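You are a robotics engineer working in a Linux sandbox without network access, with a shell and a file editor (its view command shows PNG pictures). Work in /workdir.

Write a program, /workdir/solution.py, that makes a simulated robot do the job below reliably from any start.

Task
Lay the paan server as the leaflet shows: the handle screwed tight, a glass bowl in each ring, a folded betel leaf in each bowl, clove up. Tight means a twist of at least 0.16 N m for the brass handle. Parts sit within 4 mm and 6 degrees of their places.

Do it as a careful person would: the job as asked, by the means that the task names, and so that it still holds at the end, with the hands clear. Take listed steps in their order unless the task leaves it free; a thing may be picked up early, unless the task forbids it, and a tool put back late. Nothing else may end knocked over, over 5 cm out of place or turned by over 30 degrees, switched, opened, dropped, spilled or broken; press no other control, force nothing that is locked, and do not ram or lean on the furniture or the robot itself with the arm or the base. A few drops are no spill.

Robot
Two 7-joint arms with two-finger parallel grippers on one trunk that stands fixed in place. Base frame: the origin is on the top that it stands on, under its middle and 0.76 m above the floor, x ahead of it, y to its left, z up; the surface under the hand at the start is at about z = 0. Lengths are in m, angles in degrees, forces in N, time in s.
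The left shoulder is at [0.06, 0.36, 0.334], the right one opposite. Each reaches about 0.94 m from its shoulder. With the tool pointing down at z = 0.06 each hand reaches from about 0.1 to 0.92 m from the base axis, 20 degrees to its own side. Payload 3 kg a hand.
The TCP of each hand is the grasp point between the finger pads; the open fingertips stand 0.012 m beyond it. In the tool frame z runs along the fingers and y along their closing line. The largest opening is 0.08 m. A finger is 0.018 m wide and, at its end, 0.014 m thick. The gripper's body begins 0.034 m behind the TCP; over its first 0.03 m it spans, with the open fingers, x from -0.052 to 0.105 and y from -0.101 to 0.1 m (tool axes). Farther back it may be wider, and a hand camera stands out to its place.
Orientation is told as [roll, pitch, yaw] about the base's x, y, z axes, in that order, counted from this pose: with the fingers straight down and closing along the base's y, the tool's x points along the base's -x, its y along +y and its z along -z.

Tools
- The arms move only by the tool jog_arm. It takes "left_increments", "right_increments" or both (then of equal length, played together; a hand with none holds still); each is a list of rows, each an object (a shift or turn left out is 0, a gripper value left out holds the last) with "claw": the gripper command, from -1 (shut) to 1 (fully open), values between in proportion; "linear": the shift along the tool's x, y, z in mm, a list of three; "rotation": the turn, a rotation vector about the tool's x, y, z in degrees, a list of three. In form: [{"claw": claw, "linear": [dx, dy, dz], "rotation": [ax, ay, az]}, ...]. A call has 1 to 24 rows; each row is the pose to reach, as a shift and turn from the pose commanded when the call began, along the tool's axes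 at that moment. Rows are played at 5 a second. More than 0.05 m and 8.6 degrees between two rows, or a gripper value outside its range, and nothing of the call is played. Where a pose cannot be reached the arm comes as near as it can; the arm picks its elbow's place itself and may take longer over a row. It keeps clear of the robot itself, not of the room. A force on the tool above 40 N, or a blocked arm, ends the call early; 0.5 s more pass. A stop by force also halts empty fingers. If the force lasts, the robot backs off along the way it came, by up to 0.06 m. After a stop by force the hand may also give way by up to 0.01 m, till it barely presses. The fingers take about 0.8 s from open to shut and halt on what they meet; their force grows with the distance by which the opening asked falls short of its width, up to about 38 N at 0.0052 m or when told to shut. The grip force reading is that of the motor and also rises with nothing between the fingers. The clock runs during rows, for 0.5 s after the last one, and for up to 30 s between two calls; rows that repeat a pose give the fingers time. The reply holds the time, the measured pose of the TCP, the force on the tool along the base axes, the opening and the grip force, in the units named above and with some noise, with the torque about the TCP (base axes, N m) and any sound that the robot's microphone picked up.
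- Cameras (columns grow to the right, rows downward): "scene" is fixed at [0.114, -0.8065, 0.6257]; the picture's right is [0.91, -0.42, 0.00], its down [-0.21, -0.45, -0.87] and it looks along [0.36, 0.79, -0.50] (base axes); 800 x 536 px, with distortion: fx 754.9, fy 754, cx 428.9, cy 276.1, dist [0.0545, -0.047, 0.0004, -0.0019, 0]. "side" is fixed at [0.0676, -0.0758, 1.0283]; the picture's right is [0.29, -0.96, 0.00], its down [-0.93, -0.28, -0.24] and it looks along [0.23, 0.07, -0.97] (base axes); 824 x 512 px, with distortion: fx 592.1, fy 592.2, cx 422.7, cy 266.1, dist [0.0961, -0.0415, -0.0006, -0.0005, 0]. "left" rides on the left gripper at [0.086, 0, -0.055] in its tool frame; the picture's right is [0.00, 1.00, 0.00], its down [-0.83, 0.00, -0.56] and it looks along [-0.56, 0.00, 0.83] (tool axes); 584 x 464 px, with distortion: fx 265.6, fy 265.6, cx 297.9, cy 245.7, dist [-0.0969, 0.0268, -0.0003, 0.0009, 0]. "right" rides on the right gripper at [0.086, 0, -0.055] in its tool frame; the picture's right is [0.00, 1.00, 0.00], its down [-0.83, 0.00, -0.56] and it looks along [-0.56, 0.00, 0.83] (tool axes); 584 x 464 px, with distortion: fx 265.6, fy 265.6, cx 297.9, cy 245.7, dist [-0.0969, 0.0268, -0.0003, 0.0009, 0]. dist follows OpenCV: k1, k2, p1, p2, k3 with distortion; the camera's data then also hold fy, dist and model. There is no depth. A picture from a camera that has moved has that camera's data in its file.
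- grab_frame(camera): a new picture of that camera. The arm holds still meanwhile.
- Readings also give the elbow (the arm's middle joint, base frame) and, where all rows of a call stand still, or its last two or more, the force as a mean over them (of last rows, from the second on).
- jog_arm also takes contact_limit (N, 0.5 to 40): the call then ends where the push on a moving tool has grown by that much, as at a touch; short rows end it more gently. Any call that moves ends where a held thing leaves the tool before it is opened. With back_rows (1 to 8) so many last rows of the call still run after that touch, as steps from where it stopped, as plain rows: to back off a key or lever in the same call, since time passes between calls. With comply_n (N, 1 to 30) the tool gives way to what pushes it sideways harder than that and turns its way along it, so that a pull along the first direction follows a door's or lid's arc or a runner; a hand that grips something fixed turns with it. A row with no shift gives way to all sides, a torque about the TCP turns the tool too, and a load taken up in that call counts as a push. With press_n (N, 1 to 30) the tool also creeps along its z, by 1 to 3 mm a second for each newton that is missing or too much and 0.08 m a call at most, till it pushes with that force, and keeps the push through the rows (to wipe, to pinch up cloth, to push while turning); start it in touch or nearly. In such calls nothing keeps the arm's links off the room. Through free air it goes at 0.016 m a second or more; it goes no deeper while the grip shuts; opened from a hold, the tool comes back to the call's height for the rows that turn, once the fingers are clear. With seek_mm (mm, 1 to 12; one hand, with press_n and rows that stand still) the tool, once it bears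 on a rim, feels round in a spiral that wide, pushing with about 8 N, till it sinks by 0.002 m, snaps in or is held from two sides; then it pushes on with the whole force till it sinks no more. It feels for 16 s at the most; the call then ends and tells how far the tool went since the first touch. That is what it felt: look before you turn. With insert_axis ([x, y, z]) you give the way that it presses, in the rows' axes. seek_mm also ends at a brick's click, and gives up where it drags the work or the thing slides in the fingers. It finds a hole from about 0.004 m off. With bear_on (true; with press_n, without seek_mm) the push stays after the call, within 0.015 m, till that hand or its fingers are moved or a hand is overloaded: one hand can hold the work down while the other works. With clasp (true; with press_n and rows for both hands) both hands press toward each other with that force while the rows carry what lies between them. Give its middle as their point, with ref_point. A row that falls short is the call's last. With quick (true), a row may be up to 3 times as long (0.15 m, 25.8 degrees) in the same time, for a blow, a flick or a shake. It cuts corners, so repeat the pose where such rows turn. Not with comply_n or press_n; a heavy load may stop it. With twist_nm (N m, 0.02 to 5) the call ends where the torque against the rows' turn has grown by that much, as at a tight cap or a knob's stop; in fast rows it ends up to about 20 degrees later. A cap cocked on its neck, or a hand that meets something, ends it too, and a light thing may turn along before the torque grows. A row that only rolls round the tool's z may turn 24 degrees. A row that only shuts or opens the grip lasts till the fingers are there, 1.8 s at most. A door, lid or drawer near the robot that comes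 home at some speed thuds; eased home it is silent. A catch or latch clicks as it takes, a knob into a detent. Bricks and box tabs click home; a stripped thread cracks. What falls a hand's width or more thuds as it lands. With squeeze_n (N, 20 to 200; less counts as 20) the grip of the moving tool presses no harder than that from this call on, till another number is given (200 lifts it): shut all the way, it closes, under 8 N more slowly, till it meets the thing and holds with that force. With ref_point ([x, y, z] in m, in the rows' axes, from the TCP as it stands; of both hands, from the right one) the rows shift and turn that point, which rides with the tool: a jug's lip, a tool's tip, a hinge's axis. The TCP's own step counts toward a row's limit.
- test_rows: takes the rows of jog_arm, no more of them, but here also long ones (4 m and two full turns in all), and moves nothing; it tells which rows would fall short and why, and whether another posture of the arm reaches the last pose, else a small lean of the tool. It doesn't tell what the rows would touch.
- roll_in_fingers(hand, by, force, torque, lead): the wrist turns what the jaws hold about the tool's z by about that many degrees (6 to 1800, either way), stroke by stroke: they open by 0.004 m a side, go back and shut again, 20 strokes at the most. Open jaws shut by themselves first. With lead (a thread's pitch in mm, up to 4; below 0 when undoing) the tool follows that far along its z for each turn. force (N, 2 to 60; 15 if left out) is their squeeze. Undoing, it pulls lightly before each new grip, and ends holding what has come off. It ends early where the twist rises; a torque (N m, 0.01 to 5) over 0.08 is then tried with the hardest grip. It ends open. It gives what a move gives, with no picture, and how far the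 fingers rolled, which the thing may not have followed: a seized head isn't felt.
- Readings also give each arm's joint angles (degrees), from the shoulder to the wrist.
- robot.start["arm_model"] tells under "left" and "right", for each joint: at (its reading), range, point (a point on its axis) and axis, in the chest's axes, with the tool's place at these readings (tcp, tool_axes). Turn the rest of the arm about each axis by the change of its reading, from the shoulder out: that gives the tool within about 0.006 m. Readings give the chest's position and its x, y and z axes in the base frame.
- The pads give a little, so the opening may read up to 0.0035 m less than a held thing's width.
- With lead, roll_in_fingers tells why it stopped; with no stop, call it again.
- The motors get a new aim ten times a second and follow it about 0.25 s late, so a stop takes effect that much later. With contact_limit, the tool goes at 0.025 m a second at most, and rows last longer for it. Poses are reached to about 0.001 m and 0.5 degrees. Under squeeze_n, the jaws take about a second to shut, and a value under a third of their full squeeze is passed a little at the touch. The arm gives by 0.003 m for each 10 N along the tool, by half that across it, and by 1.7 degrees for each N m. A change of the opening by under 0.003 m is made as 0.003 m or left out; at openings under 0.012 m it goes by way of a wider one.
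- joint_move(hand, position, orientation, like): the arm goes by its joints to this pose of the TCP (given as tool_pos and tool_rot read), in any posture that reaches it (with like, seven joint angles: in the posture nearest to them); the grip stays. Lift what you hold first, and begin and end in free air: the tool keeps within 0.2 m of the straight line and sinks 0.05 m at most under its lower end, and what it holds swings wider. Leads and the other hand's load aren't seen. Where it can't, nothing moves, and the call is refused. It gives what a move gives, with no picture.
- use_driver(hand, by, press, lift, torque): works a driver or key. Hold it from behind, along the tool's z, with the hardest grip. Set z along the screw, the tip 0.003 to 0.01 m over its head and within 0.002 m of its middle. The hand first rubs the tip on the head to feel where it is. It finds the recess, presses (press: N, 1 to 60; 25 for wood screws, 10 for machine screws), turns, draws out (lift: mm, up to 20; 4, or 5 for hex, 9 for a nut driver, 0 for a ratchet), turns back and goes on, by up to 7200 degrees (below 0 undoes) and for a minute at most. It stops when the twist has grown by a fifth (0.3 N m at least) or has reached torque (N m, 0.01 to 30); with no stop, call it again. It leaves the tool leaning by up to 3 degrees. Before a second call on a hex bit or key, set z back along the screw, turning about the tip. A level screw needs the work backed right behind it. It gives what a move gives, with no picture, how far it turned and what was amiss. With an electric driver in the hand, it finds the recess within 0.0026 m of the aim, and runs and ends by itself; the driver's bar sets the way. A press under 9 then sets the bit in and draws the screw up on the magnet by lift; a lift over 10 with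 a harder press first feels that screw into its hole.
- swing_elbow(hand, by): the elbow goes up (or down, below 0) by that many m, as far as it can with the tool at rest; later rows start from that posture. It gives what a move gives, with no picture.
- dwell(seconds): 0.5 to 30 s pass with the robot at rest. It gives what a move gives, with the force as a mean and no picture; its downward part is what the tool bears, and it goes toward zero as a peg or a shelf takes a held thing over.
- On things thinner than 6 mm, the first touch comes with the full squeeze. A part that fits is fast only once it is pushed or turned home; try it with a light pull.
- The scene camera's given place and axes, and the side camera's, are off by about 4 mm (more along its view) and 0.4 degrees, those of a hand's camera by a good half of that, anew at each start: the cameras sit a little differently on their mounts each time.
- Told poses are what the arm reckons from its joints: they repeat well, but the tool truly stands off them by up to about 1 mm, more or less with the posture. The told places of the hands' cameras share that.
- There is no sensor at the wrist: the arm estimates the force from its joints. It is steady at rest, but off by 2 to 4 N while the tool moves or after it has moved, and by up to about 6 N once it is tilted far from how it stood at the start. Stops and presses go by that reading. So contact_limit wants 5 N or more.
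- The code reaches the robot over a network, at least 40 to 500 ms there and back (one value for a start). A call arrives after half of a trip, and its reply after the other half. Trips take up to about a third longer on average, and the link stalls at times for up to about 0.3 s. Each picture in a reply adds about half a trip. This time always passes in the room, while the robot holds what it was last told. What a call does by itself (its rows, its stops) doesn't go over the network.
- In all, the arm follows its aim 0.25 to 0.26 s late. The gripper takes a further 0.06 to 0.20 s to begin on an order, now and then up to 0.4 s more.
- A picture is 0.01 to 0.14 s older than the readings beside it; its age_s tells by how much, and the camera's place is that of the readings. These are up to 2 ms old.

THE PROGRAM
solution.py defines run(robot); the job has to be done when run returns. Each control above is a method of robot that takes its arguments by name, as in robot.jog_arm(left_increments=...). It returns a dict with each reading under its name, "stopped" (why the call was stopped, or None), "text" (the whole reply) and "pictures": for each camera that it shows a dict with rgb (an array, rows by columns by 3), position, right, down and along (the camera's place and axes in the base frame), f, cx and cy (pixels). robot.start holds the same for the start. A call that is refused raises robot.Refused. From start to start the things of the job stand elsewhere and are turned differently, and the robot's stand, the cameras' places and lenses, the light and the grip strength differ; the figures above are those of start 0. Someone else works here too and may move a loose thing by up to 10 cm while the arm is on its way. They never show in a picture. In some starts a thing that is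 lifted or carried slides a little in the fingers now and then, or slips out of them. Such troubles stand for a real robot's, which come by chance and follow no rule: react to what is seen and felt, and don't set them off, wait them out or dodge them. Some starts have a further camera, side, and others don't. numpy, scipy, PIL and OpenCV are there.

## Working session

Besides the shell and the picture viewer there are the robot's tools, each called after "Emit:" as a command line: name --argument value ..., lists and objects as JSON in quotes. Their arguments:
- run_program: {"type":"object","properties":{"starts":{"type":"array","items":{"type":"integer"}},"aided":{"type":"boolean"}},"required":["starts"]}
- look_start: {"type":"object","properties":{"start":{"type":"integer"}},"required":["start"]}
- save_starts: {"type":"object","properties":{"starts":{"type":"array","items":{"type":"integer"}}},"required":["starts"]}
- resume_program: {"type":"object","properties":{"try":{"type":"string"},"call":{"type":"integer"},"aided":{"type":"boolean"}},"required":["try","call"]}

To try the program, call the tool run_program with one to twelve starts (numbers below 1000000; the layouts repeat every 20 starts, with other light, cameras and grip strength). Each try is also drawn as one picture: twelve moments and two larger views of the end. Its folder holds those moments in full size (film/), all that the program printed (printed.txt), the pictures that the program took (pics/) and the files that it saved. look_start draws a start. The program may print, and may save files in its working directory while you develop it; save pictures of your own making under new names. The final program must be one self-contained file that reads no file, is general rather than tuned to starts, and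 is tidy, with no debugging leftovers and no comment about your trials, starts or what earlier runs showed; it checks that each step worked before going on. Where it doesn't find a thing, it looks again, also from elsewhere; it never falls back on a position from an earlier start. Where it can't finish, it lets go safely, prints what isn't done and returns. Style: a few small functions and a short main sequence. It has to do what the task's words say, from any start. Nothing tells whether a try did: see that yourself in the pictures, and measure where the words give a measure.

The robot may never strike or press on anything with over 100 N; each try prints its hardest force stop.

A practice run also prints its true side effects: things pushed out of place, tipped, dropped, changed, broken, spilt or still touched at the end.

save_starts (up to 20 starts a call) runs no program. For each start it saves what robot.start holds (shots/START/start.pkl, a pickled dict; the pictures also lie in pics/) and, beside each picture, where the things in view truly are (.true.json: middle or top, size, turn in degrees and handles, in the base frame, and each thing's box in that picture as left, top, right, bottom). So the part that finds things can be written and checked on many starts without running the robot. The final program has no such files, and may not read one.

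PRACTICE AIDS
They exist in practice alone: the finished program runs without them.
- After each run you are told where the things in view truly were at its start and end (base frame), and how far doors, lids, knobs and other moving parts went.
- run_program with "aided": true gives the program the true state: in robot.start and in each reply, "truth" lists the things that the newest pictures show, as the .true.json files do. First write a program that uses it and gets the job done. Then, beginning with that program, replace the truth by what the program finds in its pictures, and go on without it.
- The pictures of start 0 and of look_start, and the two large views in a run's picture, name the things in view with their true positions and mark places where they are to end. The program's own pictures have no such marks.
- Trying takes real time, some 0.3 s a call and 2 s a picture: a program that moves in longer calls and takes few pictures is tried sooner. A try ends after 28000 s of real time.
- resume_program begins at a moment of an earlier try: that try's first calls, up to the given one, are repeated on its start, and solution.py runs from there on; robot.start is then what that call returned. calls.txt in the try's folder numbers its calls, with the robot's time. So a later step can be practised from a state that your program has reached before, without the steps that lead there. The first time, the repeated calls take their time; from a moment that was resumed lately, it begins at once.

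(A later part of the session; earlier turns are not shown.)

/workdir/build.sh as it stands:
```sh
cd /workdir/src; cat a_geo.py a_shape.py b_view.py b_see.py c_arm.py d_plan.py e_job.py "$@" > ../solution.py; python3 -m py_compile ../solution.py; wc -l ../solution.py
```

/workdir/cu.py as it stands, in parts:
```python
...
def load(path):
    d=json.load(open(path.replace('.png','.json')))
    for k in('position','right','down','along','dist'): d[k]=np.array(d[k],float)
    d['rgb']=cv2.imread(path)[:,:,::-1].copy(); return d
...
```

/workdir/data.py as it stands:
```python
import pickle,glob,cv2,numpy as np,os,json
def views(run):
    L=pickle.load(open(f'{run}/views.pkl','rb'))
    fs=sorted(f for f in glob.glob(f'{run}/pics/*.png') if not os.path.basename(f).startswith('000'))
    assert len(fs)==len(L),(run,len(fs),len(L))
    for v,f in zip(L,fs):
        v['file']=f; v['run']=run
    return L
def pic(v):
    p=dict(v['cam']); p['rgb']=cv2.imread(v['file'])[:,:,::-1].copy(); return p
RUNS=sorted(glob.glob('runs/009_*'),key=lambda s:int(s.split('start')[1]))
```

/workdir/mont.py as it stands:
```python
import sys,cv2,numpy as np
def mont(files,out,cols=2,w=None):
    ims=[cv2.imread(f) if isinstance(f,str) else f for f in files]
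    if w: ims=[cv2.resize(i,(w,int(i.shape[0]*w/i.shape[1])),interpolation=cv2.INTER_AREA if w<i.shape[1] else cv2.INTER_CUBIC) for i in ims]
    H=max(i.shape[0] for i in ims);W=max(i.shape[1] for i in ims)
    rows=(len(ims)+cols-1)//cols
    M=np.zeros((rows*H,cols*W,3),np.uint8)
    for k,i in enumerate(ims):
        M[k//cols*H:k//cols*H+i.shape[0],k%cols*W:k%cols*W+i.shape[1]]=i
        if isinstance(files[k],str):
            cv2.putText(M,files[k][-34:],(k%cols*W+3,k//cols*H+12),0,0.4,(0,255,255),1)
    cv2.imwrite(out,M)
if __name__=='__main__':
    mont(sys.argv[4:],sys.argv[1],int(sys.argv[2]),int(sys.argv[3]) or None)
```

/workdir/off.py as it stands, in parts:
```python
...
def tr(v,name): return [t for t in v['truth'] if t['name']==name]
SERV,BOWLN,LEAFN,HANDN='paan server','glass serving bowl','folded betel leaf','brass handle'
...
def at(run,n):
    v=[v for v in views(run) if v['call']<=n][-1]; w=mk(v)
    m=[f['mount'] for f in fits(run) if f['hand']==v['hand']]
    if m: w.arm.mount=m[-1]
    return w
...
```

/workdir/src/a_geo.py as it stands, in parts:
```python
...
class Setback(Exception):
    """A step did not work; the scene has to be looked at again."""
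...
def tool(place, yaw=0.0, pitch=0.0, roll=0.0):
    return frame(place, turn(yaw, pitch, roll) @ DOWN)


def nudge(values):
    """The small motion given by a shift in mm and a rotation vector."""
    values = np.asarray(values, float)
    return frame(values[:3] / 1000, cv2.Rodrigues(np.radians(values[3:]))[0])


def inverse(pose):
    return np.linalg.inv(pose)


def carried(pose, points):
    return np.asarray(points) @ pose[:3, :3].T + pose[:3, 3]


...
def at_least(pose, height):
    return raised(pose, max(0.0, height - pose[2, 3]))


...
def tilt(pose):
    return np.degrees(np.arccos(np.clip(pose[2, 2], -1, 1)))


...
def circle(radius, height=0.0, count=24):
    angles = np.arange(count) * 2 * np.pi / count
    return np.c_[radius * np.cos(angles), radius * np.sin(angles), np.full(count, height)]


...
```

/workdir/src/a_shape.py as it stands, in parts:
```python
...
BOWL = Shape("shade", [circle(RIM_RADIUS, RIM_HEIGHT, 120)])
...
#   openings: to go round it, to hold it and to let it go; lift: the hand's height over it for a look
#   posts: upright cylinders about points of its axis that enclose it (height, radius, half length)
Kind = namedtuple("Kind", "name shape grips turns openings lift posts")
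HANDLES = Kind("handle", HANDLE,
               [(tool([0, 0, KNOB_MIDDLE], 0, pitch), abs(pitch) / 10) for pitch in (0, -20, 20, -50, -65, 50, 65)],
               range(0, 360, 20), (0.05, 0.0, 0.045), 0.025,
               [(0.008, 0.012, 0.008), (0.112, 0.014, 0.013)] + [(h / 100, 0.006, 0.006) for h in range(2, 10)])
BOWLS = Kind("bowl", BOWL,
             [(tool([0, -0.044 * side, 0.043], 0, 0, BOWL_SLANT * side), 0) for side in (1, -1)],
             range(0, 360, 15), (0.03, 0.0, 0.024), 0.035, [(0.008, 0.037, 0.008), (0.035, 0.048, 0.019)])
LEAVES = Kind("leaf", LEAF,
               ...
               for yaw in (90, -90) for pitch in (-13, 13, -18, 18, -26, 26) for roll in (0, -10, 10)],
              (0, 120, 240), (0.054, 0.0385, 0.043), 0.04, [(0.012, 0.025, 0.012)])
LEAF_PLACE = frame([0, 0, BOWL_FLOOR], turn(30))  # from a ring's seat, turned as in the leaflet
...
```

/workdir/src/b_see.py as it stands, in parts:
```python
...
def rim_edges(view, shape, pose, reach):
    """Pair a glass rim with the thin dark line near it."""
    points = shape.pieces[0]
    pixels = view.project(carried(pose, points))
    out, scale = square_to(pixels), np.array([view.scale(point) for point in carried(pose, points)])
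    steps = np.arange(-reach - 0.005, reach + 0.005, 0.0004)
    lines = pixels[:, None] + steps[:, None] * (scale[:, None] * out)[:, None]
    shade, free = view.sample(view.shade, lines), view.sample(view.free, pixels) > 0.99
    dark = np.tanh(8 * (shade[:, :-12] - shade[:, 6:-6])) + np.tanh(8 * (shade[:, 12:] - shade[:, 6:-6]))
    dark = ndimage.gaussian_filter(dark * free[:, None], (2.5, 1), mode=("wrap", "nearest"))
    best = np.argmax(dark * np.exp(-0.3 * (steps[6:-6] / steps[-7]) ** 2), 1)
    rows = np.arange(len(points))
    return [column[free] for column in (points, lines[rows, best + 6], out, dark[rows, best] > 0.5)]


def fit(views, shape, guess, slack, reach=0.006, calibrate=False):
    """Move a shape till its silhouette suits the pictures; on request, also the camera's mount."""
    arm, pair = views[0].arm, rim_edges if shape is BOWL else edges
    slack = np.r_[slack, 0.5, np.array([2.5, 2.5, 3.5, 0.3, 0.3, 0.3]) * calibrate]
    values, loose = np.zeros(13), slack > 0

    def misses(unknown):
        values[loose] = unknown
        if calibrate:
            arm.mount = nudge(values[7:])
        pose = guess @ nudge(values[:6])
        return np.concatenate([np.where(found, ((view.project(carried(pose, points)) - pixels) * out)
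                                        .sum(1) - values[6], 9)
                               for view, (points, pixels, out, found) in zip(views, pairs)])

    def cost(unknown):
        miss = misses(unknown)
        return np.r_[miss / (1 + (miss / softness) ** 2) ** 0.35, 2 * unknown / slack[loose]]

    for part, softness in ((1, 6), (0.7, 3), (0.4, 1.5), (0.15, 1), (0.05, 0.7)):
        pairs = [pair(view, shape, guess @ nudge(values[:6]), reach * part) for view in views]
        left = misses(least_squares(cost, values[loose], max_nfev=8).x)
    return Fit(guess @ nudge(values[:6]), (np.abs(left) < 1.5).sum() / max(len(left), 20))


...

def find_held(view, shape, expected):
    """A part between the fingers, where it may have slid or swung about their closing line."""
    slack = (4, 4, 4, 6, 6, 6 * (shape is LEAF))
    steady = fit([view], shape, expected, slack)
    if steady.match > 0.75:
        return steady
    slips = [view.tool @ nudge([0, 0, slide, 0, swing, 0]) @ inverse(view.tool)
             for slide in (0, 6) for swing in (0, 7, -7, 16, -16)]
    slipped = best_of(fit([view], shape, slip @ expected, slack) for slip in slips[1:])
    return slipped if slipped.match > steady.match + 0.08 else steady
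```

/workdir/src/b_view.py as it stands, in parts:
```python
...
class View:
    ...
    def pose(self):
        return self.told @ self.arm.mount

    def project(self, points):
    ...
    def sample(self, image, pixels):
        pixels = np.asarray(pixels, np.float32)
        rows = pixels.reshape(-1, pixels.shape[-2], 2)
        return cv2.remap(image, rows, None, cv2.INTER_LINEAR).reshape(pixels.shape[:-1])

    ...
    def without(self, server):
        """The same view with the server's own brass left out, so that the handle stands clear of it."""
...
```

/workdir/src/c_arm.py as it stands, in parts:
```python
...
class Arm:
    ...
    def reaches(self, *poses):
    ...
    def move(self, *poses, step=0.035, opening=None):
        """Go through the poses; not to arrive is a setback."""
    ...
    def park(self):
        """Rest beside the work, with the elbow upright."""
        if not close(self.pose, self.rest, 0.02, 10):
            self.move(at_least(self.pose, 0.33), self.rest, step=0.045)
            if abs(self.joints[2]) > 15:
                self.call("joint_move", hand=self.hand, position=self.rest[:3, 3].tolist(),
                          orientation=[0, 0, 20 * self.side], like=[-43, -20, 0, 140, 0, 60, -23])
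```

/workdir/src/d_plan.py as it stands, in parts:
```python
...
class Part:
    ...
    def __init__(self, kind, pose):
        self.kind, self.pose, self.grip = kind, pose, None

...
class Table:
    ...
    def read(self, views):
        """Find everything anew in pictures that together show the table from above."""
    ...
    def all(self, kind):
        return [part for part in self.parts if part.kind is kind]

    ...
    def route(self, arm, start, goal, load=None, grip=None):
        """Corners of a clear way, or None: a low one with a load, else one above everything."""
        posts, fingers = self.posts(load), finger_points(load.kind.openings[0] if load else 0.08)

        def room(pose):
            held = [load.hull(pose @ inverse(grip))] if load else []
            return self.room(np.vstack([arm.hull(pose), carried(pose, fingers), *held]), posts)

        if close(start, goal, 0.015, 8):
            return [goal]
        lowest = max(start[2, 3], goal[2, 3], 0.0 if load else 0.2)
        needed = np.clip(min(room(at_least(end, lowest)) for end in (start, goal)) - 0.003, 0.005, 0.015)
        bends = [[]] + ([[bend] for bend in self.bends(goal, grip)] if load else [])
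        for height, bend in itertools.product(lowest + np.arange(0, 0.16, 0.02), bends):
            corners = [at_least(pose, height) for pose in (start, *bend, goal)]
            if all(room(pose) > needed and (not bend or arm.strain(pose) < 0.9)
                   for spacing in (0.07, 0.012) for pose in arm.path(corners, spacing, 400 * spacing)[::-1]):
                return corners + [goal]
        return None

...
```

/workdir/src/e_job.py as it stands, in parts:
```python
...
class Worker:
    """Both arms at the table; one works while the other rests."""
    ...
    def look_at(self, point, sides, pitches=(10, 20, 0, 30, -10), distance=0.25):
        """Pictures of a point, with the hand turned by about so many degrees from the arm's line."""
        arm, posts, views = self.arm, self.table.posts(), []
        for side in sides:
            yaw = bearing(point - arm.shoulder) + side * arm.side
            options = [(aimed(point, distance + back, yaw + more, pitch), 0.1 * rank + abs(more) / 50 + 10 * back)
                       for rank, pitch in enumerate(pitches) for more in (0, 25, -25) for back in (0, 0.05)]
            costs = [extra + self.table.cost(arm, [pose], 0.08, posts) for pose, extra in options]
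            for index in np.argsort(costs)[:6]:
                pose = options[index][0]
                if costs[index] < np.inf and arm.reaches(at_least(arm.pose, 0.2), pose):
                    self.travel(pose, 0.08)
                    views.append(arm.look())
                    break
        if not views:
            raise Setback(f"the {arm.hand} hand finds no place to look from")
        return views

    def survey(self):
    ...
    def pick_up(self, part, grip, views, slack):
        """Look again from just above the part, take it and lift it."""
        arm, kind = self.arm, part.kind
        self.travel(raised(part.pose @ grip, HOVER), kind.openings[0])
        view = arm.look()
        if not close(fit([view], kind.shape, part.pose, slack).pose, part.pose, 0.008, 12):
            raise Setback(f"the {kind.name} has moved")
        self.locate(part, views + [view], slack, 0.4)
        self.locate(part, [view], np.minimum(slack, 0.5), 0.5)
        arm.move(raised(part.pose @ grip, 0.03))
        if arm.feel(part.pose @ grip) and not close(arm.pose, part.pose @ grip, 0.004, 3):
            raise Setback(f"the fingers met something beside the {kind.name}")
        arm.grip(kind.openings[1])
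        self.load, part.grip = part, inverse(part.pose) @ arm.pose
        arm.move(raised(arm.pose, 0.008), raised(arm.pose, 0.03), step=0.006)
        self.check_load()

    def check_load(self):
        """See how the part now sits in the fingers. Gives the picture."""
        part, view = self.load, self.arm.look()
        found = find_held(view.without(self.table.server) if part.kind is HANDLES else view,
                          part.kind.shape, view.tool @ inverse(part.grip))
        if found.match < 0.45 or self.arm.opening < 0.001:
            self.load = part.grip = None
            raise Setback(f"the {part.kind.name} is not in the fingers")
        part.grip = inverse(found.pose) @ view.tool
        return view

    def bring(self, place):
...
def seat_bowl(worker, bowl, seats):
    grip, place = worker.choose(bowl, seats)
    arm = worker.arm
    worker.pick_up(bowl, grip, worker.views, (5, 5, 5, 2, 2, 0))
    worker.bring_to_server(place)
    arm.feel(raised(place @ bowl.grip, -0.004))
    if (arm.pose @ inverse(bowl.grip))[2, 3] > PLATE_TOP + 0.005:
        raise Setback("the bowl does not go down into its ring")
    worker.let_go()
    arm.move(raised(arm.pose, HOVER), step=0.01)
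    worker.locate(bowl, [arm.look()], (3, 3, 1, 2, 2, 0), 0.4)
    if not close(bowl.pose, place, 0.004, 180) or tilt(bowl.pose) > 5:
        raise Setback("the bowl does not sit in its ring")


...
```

View /workdir/v/a.png

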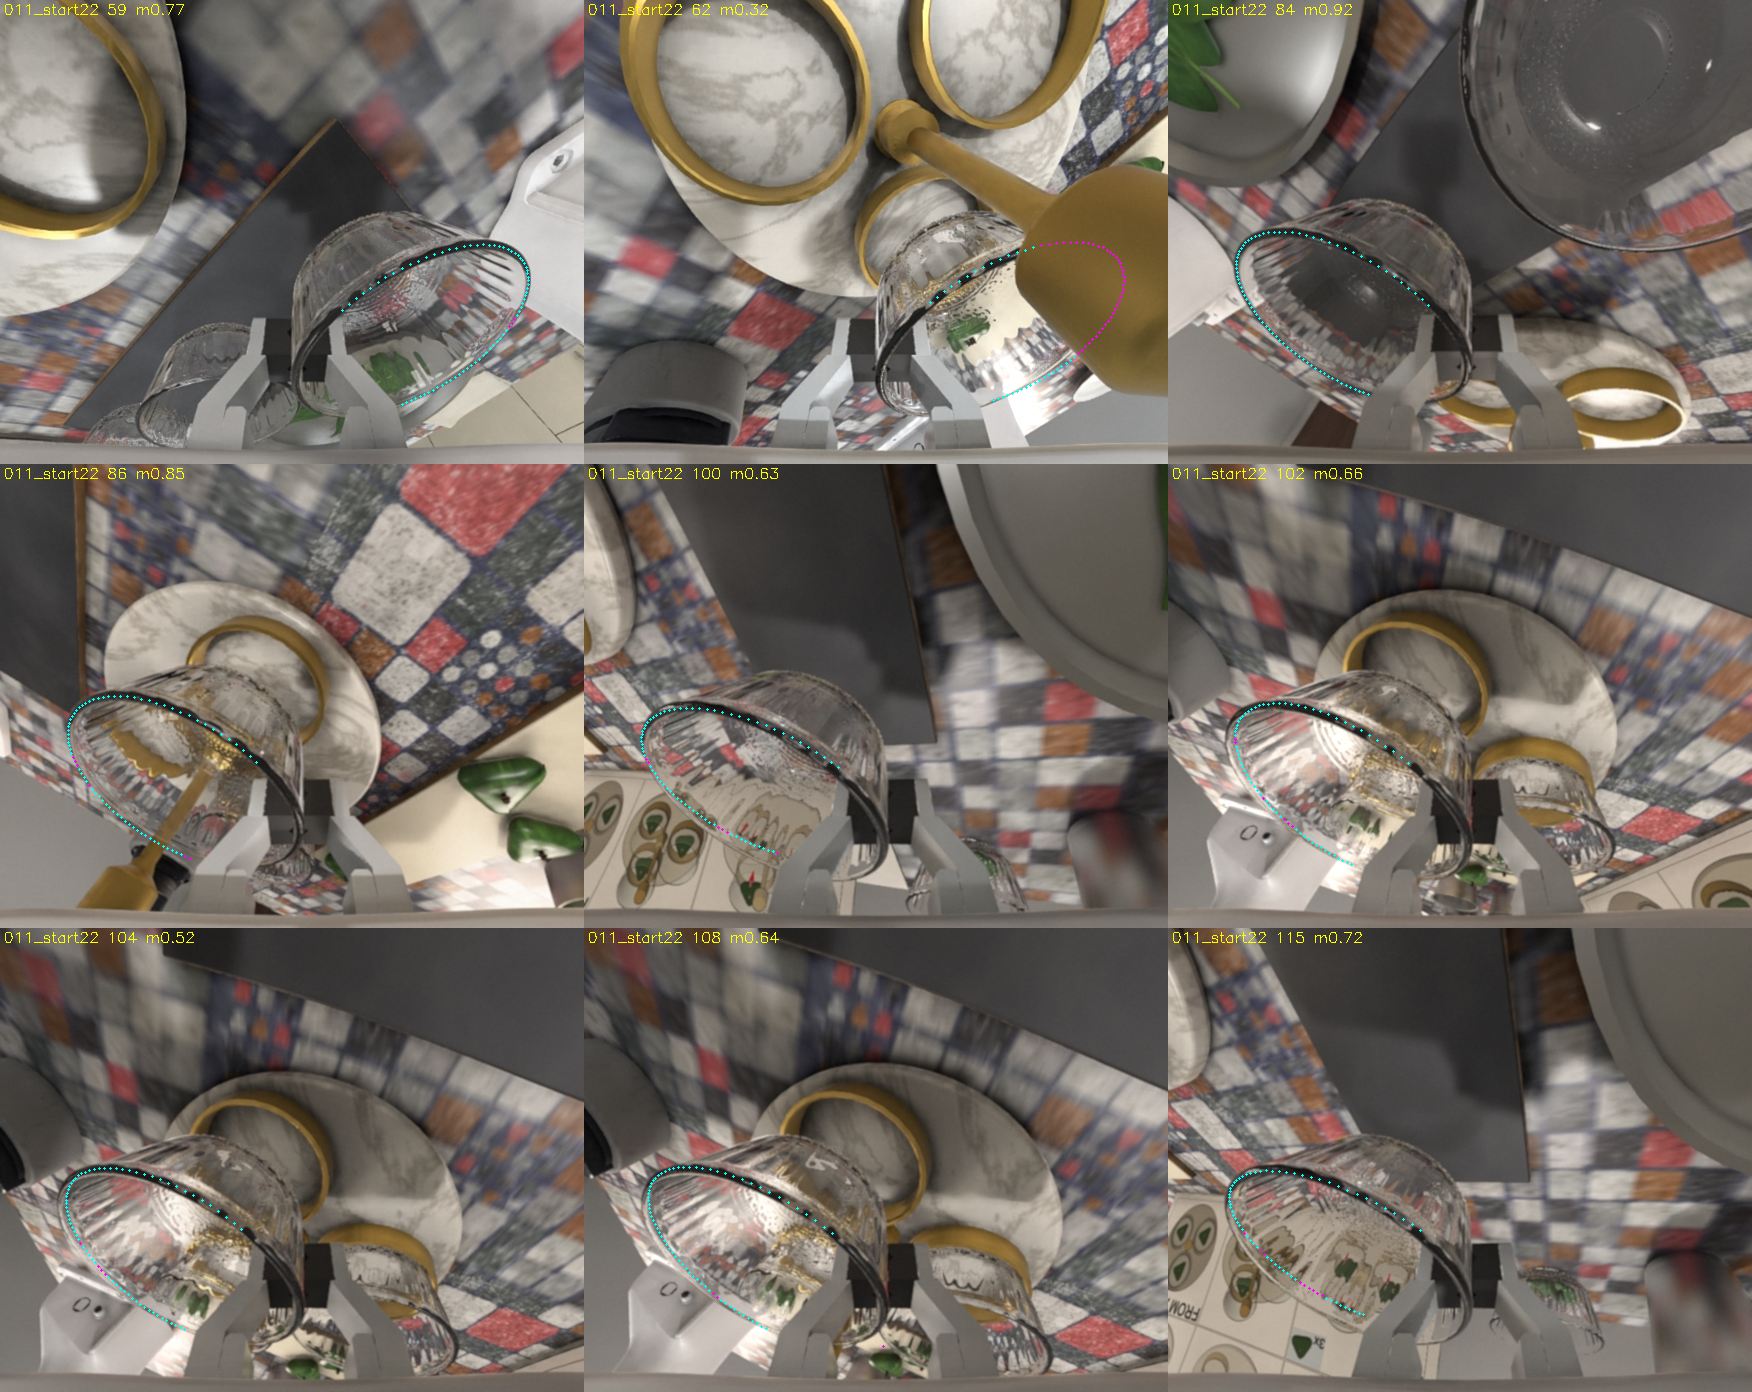

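```bash
cd /workdir; python3 - <<'E'
import re
p='src/b_see.py'; s=open(p).read()
s=s.replace('''    shade, free = view.sample(view.shade, lines), view.sample(view.free, pixels) > 0.99
''','''    by_hand = carried(inverse(view.tool) @ pose, points)
    free = (view.sample(view.free, pixels) > 0.99) | np.all(np.abs(by_hand - [0.03, 0, 0]) < [0.018, 0.04, 0.03], 1)
    shade = view.sample(view.shade, lines)
    free &= view.sample(view.brass, lines).min(1) < 0.6
''')
s=s.replace("rim_edges if shape is BOWL else edges","rim_edges if shape.colour == BOWL.colour else edges")
s=s[:s.index('def find_held')]+'''def find_held(view, shape, grip, slack):
    """A part between the fingers, where it may have slid or swung since the tool had that pose on it."""
    held = shape._replace(pieces=[carried(inverse(grip), piece) for piece in shape.pieces])
    found = fit([view], held, view.tool, slack, 0.004)
    for slide, swing in [(5, 0), (10, 0), (2, 8), (2, -8), (6, 18), (6, -18)]:
        if found.match < 0.8:
            slipped = fit([view], held, view.tool @ nudge([0, 0, slide, 0, swing, 0]), slack, 0.004)
            found = slipped if slipped.match > found.match + 0.05 else found
    return found._replace(pose=found.pose @ inverse(grip))
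'''
open(p,'w').write(s)
p='src/a_shape.py'; s=open(p).read()
s=s.replace("-0.044 * side, 0.043]","-0.0435 * side, 0.043]")
open(p,'w').write(s)
E
cat > t12.py <<'E'
from off import *
import time
ims=[]
for run in ['runs/010_start20','runs/010_start21','runs/011_start21','runs/011_start22']:
    for v in views(run):
        if 'check_load' not in v['stack']: continue
        if not 0.002<v['opening']<0.008: continue
        w=at(run,v['call'])
        t=min(tr(v,BOWLN),key=lambda t:np.linalg.norm(t['centre']-w.tool[:3,3]))
        c=carried(inverse(w.tool),t['centre'])
        g=min([g for g,_ in BOWLS.grips],key=lambda g:np.linalg.norm(carried(inverse(g),[0,0,.027])-c))
        t0=time.time();f=find_held(w,BOWL,g,(0.7,0.4,6,1,3,0.7))
        print(run[5:],v['call'],v['opening'],'true',c*1000,'T',t['tilt'],'m%.2f'%f.match,'err',(carried(inverse(w.tool)@f.pose,[0,0,.027])-c)*1000,'tilt %.1f'%tilt(f.pose),'%.2fs'%(time.time()-t0))
        im=w.bgr.copy();pts,px,out,ok=rim_edges(w,BOWL,f.pose,0.0003)
        for p,q,o in zip(w.project(carried(f.pose,pts)),px,ok):
            cv2.circle(im,tuple(np.rint(p).astype(int)),1,(255,255,0) if o else (255,0,255),-1);cv2.circle(im,tuple(np.rint(q).astype(int)),0,(0,0,255),-1)
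        ims.append(im[170:])
cv2.imwrite('v/a.png',np.vstack([np.hstack(ims[-9:][i:i+3]) for i in (0,3,6)]))
E
python3 t12.py
```

```text
011_start21 61 0.0041 true [ 0.44 38.78 25.97] T 0 m0.82 err [ 0.65  0.08 -1.5 ] tilt 0.4 0.11s
011_start21 64 0.0041 true [ 1.56 38.93 25.79] T 1 m0.72 err [-1.82 -0.06 -3.5 ] tilt 0.7 0.39s
011_start21 86 0.0041 true [  1.33 -38.65  26.32] T 0 m0.78 err [-0.86  0.06 -1.11] tilt 0.5 0.38s
011_start21 88 0.0041 true [  0.56 -38.83  26.02] T 2 m0.40 err [ 1.29 -0.01 10.48] tilt 2.7 0.39s
011_start21 113 0.0044 true [ -0.06 -38.02  26.31] T 0 m0.60 err [-0.26 -0.78 -1.36] tilt 1.8 0.42s
011_start21 115 0.0044 true [  0.35 -38.12  26.43] T 2 m0.68 err [ 1.01 -0.8   0.12] tilt 2.9 0.40s
011_start22 59 0.0041 true [ 0.75 37.82 26.72] T 1 m0.58 err [-0.14  1.26 -1.14] tilt 0.3 0.39s
011_start22 62 0.0041 true [ 0.15 38.2  26.71] T 0 m0.71 err [ 0.11  0.96 -1.32] tilt 2.4 0.34s
011_start22 84 0.0041 true [  1.2  -37.83  31.25] T 1 m0.85 err [-0.92 -0.58 -0.71] tilt 0.3 0.05s
011_start22 86 0.0034 true [  0.2  -38.09  31.47] T 1 m0.83 err [-0.56 -0.39 -1.6 ] tilt 1.9 0.21s
011_start22 100 0.0041 true [ -0.32 -38.03  26.85] T 1 m0.63 err [ 0.42 -0.81 -0.81] tilt 0.7 0.35s
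011_start22 102 0.0041 true [ -0.09 -38.35  25.44] T 4 m0.58 err [ 0.25 -0.14 -0.7 ] tilt 4.6 0.35s
011_start22 104 0.0041 true [ -0.31 -38.39  25.87] T 2 m0.64 err [ 0.77 -0.55 -0.35] tilt 3.4 0.34s
011_start22 106 0.0041 true [ -0.57 -38.72  25.79] T 2 m0.61 err [ 0.84  0.42 -0.72] tilt 1.9 0.35s
011_start22 108 0.0041 true [  0.46 -38.11  25.83] T 4 m0.67 err [ 1.21 -0.45  1.99] tilt 4.7 0.36s
011_start22 112 0.0037 true [  0.06 -38.71  26.26] T 4 m0.63 err [1.18 0.24 0.64] tilt 4.2 0.37s
011_start22 115 0.0037 true [  0.08 -38.25  26.13] T 9 m0.78 err [-0.39 -0.7  -0.32] tilt 8.9 0.38s
011_start22 137 0.0041 true [ -0.08 -37.42  32.36] T 2 m0.79 err [-0.72 -1.63 -0.44] tilt 1.1 0.33s
011_start22 139 0.0041 true [ -0.46 -38.35  32.61] T 1 m0.90 err [-0.14 -0.36 -0.64] tilt 0.3 0.05s
```

View /workdir/v/a.png

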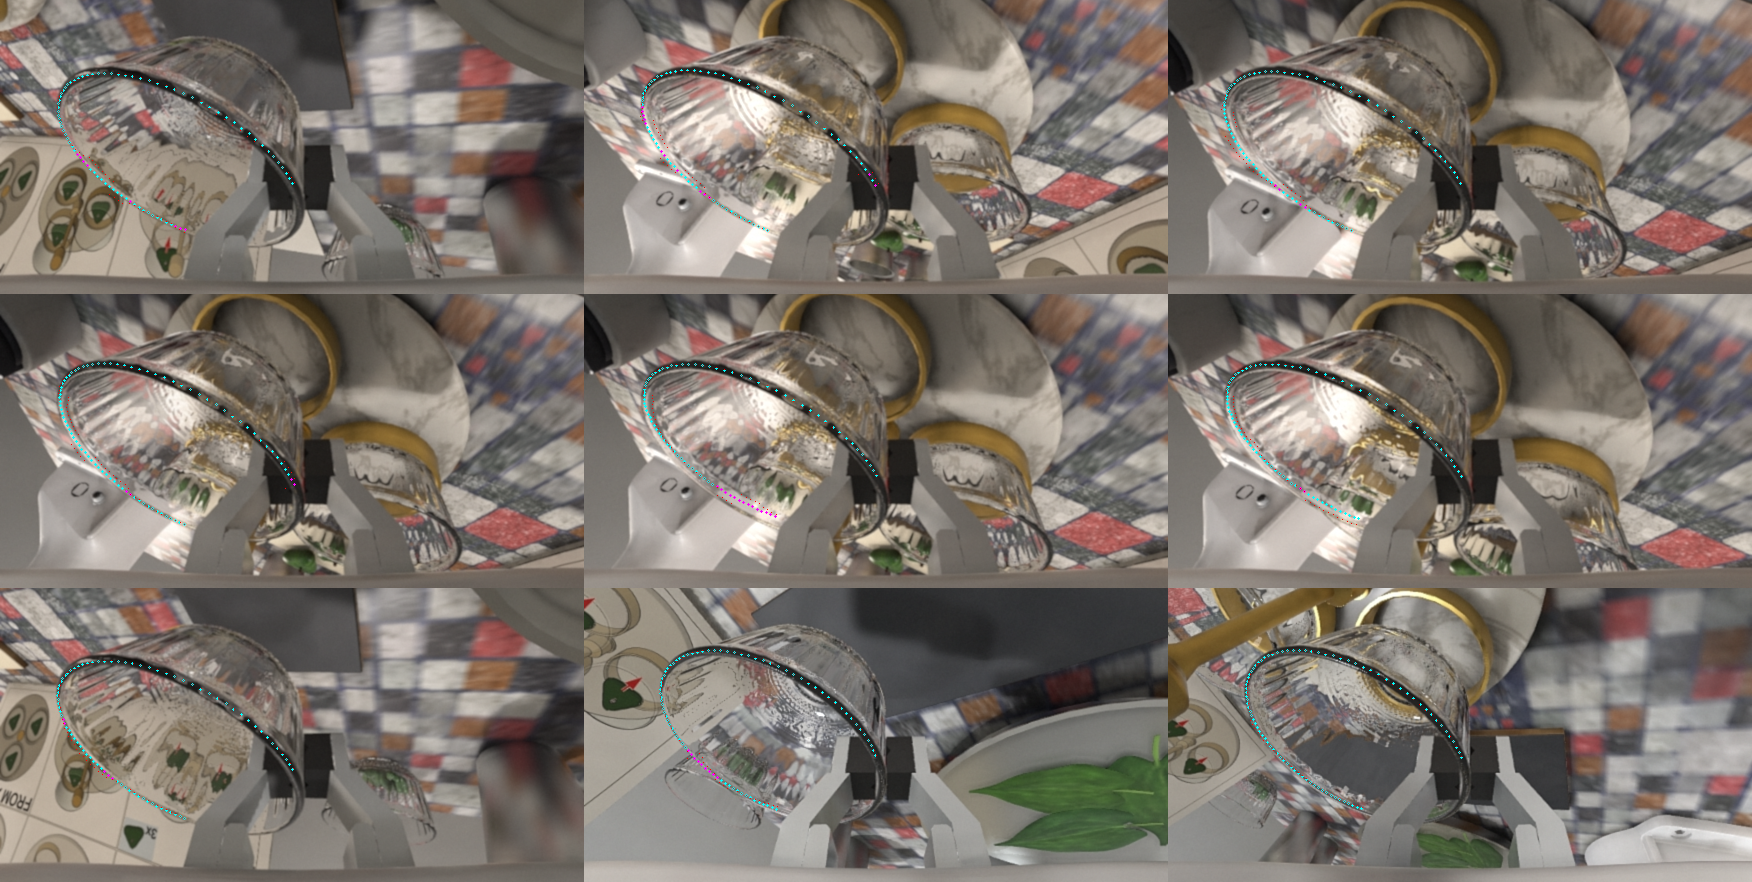

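```bash
cd /workdir; python3 - <<'E'
import json,glob,collections,numpy as np
D=collections.defaultdict(list)
for s in range(20):
    seen={}
    for f in glob.glob(f'shots/{s}/pics/*.true.json'):
        j=json.load(open(f)); j=j if isinstance(j,list) else j.get('things',j)
        for t in j:
            c=t.get('centre') or t.get('middle') or t.get('top'); seen[(t['name'],tuple(np.round(c,2)))]=t
    for (n,c),t in seen.items(): D[n].append((s,*c,*t['size']))
for n,v in D.items():
    v=np.array(v); print('%-32s n%3d x %.2f..%.2f y %.2f..%.2f top %.2f size %s'%(n,len(v),v[:,1].min(),v[:,1].max(),v[:,2].min(),v[:,2].max(),(v[:,3]+v[:,6]/2).max(),v[0,4:]))
E
grep -n "seat_bowl\|SETBACK\|call 1" runs/011_start21/printed.txt | cut -c1-200
```

```text
24:SETBACK the bowl is not in the fingers
35: fit 93 seat_bowl l 1 m0.83 bowl [323   4  19] t1.5 err [ 0.1 -1.2  1.9] T3
36:SETBACK the bowl does not sit in its ring
46: fit 120 seat_bowl r 1 m0.79 bowl [220  58  15] t1.4 err [-1.3 -2.2 -0.7] T0
47:   call 125 t 367.3 ["left hand out of reach, approached as far as the arm can: row 9 (row 9: the arm would meet the robot's body; short by 0.011 m and 0.0 degrees)"]
48:SETBACK the left hand did not get there (None)
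50:   call 142 t 411.9 ["left hand out of reach, approached as far as the arm can: row 9 (row 9: the arm would meet the robot's body; short by 0.023 m and 0.0 degrees)"]
51:SETBACK the left hand did not get there (None)
53:   call 159 t 456.5 ["left hand out of reach, approached as far as the arm can: row 9 (row 9: the arm would meet the robot's body; short by 0.023 m and 0.0 degrees)"]
54:SETBACK the left hand did not get there (None)Traceback (most recent call last):
  File "<stdin>", line 9, in <module>
KeyError: 'size'
```

```bash
cd /workdir; python3 - <<'E'
import json,glob,collections,numpy as np
D=collections.defaultdict(list)
for s in range(20):
    seen={}
    for f in glob.glob(f'shots/{s}/pics/*.true.json'):
        j=json.load(open(f)); j=j if isinstance(j,list) else j.get('things',j)
        for t in j:
            c=t.get('centre') or t.get('middle') or t.get('top'); seen[(t['name'],tuple(np.round(c,2)))]=t
    for (n,c),t in seen.items(): D[n].append((s,*c,*t.get('size',[0,0,0])))
for n,v in D.items():
    v=np.array(v); print('%-32s n%3d x %.2f..%.2f y %.2f..%.2f top %.2f size %s'%(n,len(v),v[:,1].min(),v[:,1].max(),v[:,2].min(),v[:,2].max(),(v[:,3]+v[:,6]/2).max(),v[0,4:]))
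E
sed -n 26,37p runs/011_start21/printed.txt | cut -c1-200; ls shots/*/pics/000_side.png | head -20 | tr '\n' ' '; python3 mont.py v/a.png 3 600 $(ls shots/*/pics/000_side.png | head -9)
```

```text
paan server                      n 20 x 0.26..0.32 y -0.05..0.16 top 0.04 size [0.224 0.224 0.032]
glass serving bowl               n 60 x 0.16..0.48 y 0.15..0.35 top 0.07 size [0.096 0.095 0.054]
folded betel leaf                n 60 x 0.13..0.51 y -0.28..0.03 top 0.03 size [0.042 0.044 0.025]
brass handle                     n 20 x 0.40..0.48 y -0.24..-0.04 top 0.13 size [0.028 0.028 0.125]
lid                              n 31 x 0.51..0.60 y -0.65..-0.28 top 0.10 size [0.06  0.059 0.014]
honey jar                        n 18 x 0.55..0.60 y -0.48..-0.28 top 0.10 size [0.07  0.07  0.096]
steel cup of cardamom pods       n 18 x 0.36..0.42 y -0.44..-0.24 top 0.04 size [0.074 0.072 0.04 ]
steel cup of rock sugar          n 18 x 0.42..0.47 y -0.36..-0.16 top 0.04 size [0.074 0.072 0.04 ]
food box                         n  6 x 0.51..0.56 y -0.60..-0.55 top 0.06 size [0.162 0.09  0.061]
leaflet                          n 19 x 0.59..0.65 y -0.09..0.14 top 0.26 size [0.42  0.193 0.265]
steel cup of fennel seeds        n 15 x 0.33..0.38 y -0.35..-0.15 top 0.04 size [0.074 0.072 0.04 ]
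glass bowl                       n 11 x 0.62..0.70 y 0.19..0.41 top 0.06 size [0.096 0.095 0.054]
rolled betel leaf piece          n  3 x 0.62..0.66 y 0.28..0.42 top 0.01 size [0. 0. 0.]
side plate                       n  3 x 0.26..0.31 y -0.64..-0.58 top 0.02 size [0.17  0.167 0.02 ]
folded betel leaf piece          n  6 x 0.63..0.69 y 0.26..0.41 top 0.01 size [0. 0. 0.]
leaf board                       n  4 x 0.30..0.36 y -0.24..-0.04 top 0.02 size [0.105 0.32  0.019]
steel tumbler                    n  1 x 0.62..0.62 y 0.52..0.52 top 0.10 size [0.078 0.076 0.098]
dark betel leaf piece            n  2 x 0.65..0.67 y 0.40..0.40 top 0.01 size [0. 0. 0.]
pale betel leaf piece            n  3 x 0.64..0.67 y 0.25..0.39 top 0.00 size [0. 0. 0.]
pointed betel leaf piece         n  1 x 0.67..0.67 y 0.42..0.42 top 0.01 size [0. 0. 0.]
bowl board                       n  1 x 0.36..0.36 y 0.35..0.35 top 0.00 size [0.105 0.32  0.008]
 survey 77 6.8s stand 0.497 cups 6 [('h', 256, 5, 19, 0), ('l', 340, -194, 9, 2), ('l', 265, -182, 8, 3), ('l', 137, -154, 5, 18), ('b', 423, 200, 8, 0), ('b', 305, 200, 8, 0), ('b', 226, -50, 16, 0)]
 fit 81 pick_up l 1 m0.96 bowl [303 199   9] t3.3 err [-0.9 -1.   1.4] T0
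 fit 81 pick_up l 5 m0.89 bowl [303 199   9] t2.4 err [-0.9 -0.7  1. ] T0
 fit 81 pick_up l 1 m1.00 bowl [303 199   9] t2.7 err [-0.8 -0.8  1.2] T0
 grip 84 l 0.0 -> 0.0041 22.1 [0.3364 0.1678 0.0511] [-14.0, -2.2, -135.0] [-0.4, 1.2, 2.8]
 fit 86 check_load l 1 m0.80 bowl [301 199  38] t1.3 err [-5.3  0.1  0.1] T0
 fit 88 check_load l 1 m0.62 bowl [316   3  52] t2.4 err [-4.9  0.6  1.7] T2
 fit 89 bring_to_server l 1 m0.37 server [256   5   0] t0.0 err [ 0.8 -0.4  0. ] T0
 grip 91 l 0.024 -> 0.0241 0.0 [ 0.3437 -0.0346  0.0609] [-14.6, 1.2, -150.1] [-1.1, -0.5, 1.1]
 fit 93 seat_bowl l 1 m0.83 bowl [323   4  19] t1.5 err [ 0.1 -1.2  1.9] T3
SETBACK the bowl does not sit in its ring
 survey 105 7.1s stand 0.497 cups 6 [('h', 255, 4, 19, 0), ('l', 340, -194, 8, 3), ('l', 265, -182, 8, 3), ('l', 137, -154, 5, 18), ('b', 321, 3, 16, 0), ('b', 423, 200, 8, 0), ('b', 226, -49, 16, 0)]
shots/0/pics/000_side.png shots/1/pics/000_side.png shots/10/pics/000_side.png shots/11/pics/000_side.png shots/12/pics/000_side.png shots/13/pics/000_side.png shots/14/pics/000_side.png shots/15/pics/000_side.png shots/16/pics/000_side.png shots/17/pics/000_side.png shots/18/pics/000_side.png shots/19/pics/000_side.png shots/2/pics/000_side.png shots/3/pics/000_side.png shots/4/pics/000_side.png shots/5/pics/000_side.png shots/6/pics/000_side.png shots/7/pics/000_side.png shots/8/pics/000_side.png shots/9/pics/000_side.png 
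```

View /workdir/v/a.png

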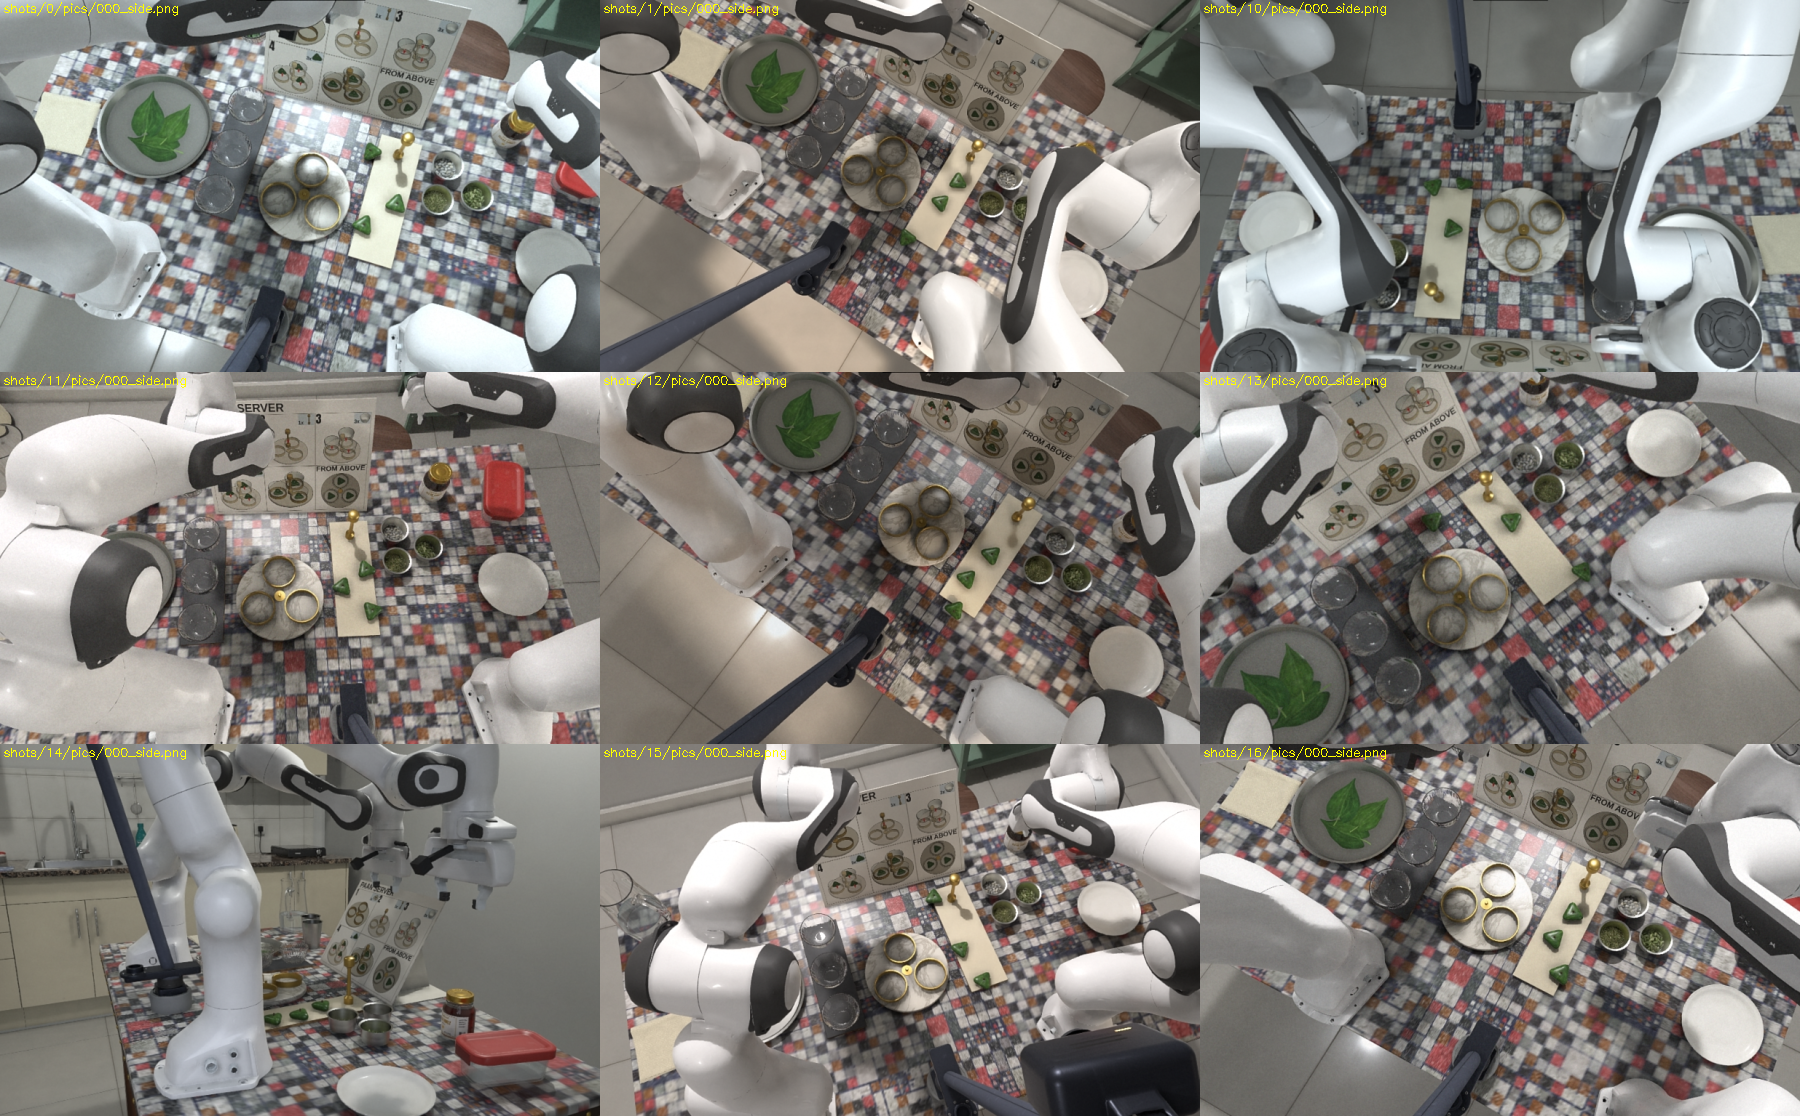

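```bash
cd /workdir; cat > ed.py <<'E'
def sub(p,*pairs):
    p='/workdir/src/'+p; s=open(p).read()
    for a,b in zip(pairs[::2],pairs[1::2]):
        assert s.count(a)==1,(p,s.count(a),a); s=s.replace(a,b)
    open(p,'w').write(s)
def between(p,a,b,new):
    p='/workdir/src/'+p; s=open(p).read(); i=s.index(a); j=s.index(b,i+1) if b else len(s)
    open(p,'w').write(s[:i]+new+s[j:])
E
python3 - <<'E'
from ed import *
sub('a_shape.py','"name shape grips turns openings lift posts"','"name shape grips turns openings lift play posts"',
 '(0.05, 0.0, 0.045), 0.025,','(0.05, 0.0, 0.045), 0.025, (2, 0.7, 6, 1, 4, 1),',
 '(0.03, 0.0, 0.024), 0.035, ','(0.03, 0.0, 0.024), 0.035, (0.7, 0.4, 6, 1, 2, 0.7),\n             ',
 '(0.054, 0.0385, 0.043), 0.04, ','(0.054, 0.0385, 0.043), 0.04, (3, 2, 4, 6, 6, 6), ',
 '#   posts: upright','#   play: how far it may move in the fingers, in mm along and degrees about the tool\'s axes\n#   posts: upright')
sub('c_arm.py','self.move(at_least(self.pose, 0.33), self.rest, step=0.045)',
 'height = np.interp(self.pose[0, 3], (0.3, 0.45), (0.2, 0.33))\n            self.move(at_least(self.pose, height), self.rest, step=0.045)',
 '''}]})



''','''}]})

    def holds(self):
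        return self.opening > 0.0015 and self.squeeze > 0.6

''')
sub('d_plan.py','lowest = max(start[2, 3], goal[2, 3], 0.0 if load else 0.2)','lowest = max(start[2, 3], goal[2, 3]) if load else 0.18',
 'self.kind, self.pose, self.grip = kind, pose, None','self.kind, self.pose, self.grip, self.first_grip = kind, pose, None, None')
sub('e_job.py','''                if costs[index] < np.inf and arm.reaches(at_least(arm.pose, 0.2), pose):
''','''                way = costs[index] < np.inf and self.table.route(arm, arm.pose, pose)
                if way and arm.reaches(*way):
''','self.load, part.grip = part, inverse(part.pose) @ arm.pose','self.load, part.grip, part.first_grip = part, grip, grip',
'(5, 5, 5, 2, 2, 0))\n    worker.bring','(5, 5, 5, 0.7, 0.7, 0))\n    worker.bring')
between('e_job.py','        found = find_held(','        return view\n','''        found = find_held(view.without(self.table.server) if part.kind is HANDLES else view,
                          part.kind.shape, part.first_grip, part.kind.play)
        if not self.arm.holds() and (found.match < 0.6 or self.arm.opening < 0.0015):
            self.load = None
            raise Setback(f"the {part.kind.name} is not in the fingers")
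        if found.match > 0.55:
            part.grip = inverse(found.pose) @ view.tool
''')
E
cat > src/res.py <<'E'
_wi=Worker.__init__
def _w(s,r): _wi(s,r); s.tight=True
Worker.__init__=_w
E
sh build.sh dev.py res.py; sed -n 140,148p runs/011_start22/calls.txt | cut -c1-120
```

```text
1105 ../solution.py
140 395.2 s jog_arm
141 398.2 s jog_arm
142 399.7 s jog_arm
143 401.5 s jog_arm
144 401.8 s grab_frame
145 408.5 s jog_arm
146 409.8 s jog_arm
147 410.2 s test_rows
148 416.7 s jog_arm
```

Emit:
resume_program --try "runs/011_start22" --call 146 --aided true

```text
start 22: the program crashed; ended at 619 s after 100 calls; force stops 0; side effects: server paan0 is still touched; picture: runs/012_start22/film.png
truly, at the start (base frame, m): paan server middle [0.255, 0.005, 0.016], turned -90.0 degrees; glass serving bowl middle [0.187, 0.2, 0.035], turned -90.0 degrees; folded betel leaf middle [0.179, -0.161, 0.02], turned 101.0 degrees; glass serving bowl middle [0.305, 0.2, 0.035], turned -50.0 degrees; folded betel leaf middle [0.335, -0.215, 0.02], turned 84.0 degrees; glass serving bowl middle [0.423, 0.2, 0.035], turned -10.0 degrees; folded betel leaf middle [0.359, -0.153, 0.02], turned -4.0 degrees; brass handle middle [0.42, -0.188, 0.071], turned -90.0 degrees; lid middle [0.55, -0.43, 0.093], turned -102.0 degrees; leaflet middle [0.595, -0.021, 0.133], turned -91.0 degrees; lid middle [0.51, -0.6, 0.059], turned -12.0 degrees; honey jar middle [0.55, -0.43, 0.048], turned -102.0 degrees; food box middle [0.51, -0.6, 0.03], turned -12.0 degrees; steel cup of cardamom pods middle [0.365, -0.385, 0.02], turned -90.0 degrees; steel cup of rock sugar middle [0.42, -0.305, 0.02], turned -90.0 degrees; side plate middle [0.26, -0.585, 0.01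], turned -90.0 degrees
truly, at the end (base frame, m): paan server middle [0.255, 0.005, 0.016], turned -90.0 degrees; glass serving bowl middle [0.224, -0.051, 0.043], turned 104.0 degrees; folded betel leaf middle [0.178, -0.161, 0.037], turned 100.0 degrees; glass serving bowl middle [0.319, 0.005, 0.043], turned -67.0 degrees; folded betel leaf middle [0.336, -0.216, 0.02], turned 84.0 degrees; glass serving bowl middle [0.223, 0.059, 0.043], turned 8.0 degrees; folded betel leaf middle [0.36, -0.154, 0.02], turned -4.0 degrees; brass handle middle [0.255, 0.005, 0.082], turned -50.0 degrees; leaf board middle [0.305, -0.189, 0.01], turned -90.0 degrees; steel cup of fennel seeds middle [0.33, -0.3, 0.02], turned -90.0 degrees; steel cup of rock sugar middle [0.42, -0.305, 0.02], turned -90.0 degrees; steel cup of cardamom pods middle [0.365, -0.385, 0.02], turned -90.0 degrees; lid middle [0.51, -0.6, 0.059], turned -12.0 degrees; side plate middle [0.26, -0.585, 0.01], turned -90.0 degrees; food box middle [0.51, -0.6, 0.03], turned -12.0 degrees; lid middle [0.55, -0.43, 0.093], turned -102.0 degrees
ose, key=lambda part: part.pose[0, 3]), [seat for seat, part in zip(seats, placed) if not part])
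    ~~~^^^^^^^^^^^^^^^^^^^^^^^^^^^^^^^^^^^^^^^^^^^^^^^^^^^^^^^^^^^^^^^^^^^^^^^^^^^^^^^^^^^^^^^^^^^^^^^^^^^^^^^^^^^^^^^
  File "solution.py", line 998, in lay_leaf
    worker.pick_up(leaf, grip, views, (5, 5, 4, 8, 8, 8))
    ~~~~~~~~~~~~~~^^^^^^^^^^^^^^^^^^^^^^^^^^^^^^^^^^^^^^^
  File "solution.py", line 862, in pick_up
    arm.move(raised(arm.pose, 0.008), raised(arm.pose, 0.03), step=0.006)
    ~~~~~~~~^^^^^^^^^^^^^^^^^^^^^^^^^^^^^^^^^^^^^^^^^^^^^^^^^^^^^^^^^^^^^
  File "solution.py", line 601, in move
    raise Setback(f"the {self.hand} hand did not get there ({stopped})")
<run_path>.Setback: the left hand did not get there (stopped in row 1 (left hand): the held thing left the tool; the commanded pose is now the measured one)

During handling of the above exception, another exception occurred:

Traceback (most recent call last):
  File "solution.py", line 1102, in run
    _SPY=_Spy(robot); np.set_printoptions(suppress=True); _run(_SPY); print('END calls',_SPY.n,'pics',len(_LOG),'clock',_SPY.last['clock'],'real',round(_time.time()-_SPY.t0))
                                                          ~~~~^^^^^^
  File "solution.py", line 1041, in run
    worker.back_off()
    ~~~~~~~~~~~~~~~^^
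  File "solution.py", line 906, in back_off
    self.check_load()
    ~~~~~~~~~~~~~~~^^
  File "solution.py", line 868, in check_load
    found = find_held(view.without(self.table.server) if part.kind is HANDLES else view,
  File "solution.py", line 495, in find_held
    found = fit([view], held, view.tool, slack, 0.004)
  File "solution.py", line 1087, in fit
    print(' fit',_SPY.n,n,views[-1].arm.hand[0],len(views),'m%.2f'%f.match,_err(shape,f.pose,_SPY.truth))
                                                                           ~~~~^^^^^^^^^^^^^^^^^^^^^^^^^
  File "solution.py", line 1073, in _err
    nm={id(LEAF):'folded betel leaf',id(BOWL):'glass serving bowl',id(HANDLE):'brass handle',id(SERVER):'paan server'}[id(shape)]
       ~~~~~~~~~~~~~~~~~~~~~~~~~~~~~~~~~~~~~~~~~~~~~~~~~~~~~~~~~~~~~~~~~~~~~~~~~~~~~~~~~~~~~~~~~~~~~~~~~~~~~~~~~~~~~~~^^^^^^^^^^^
KeyError: 140133877447488
```

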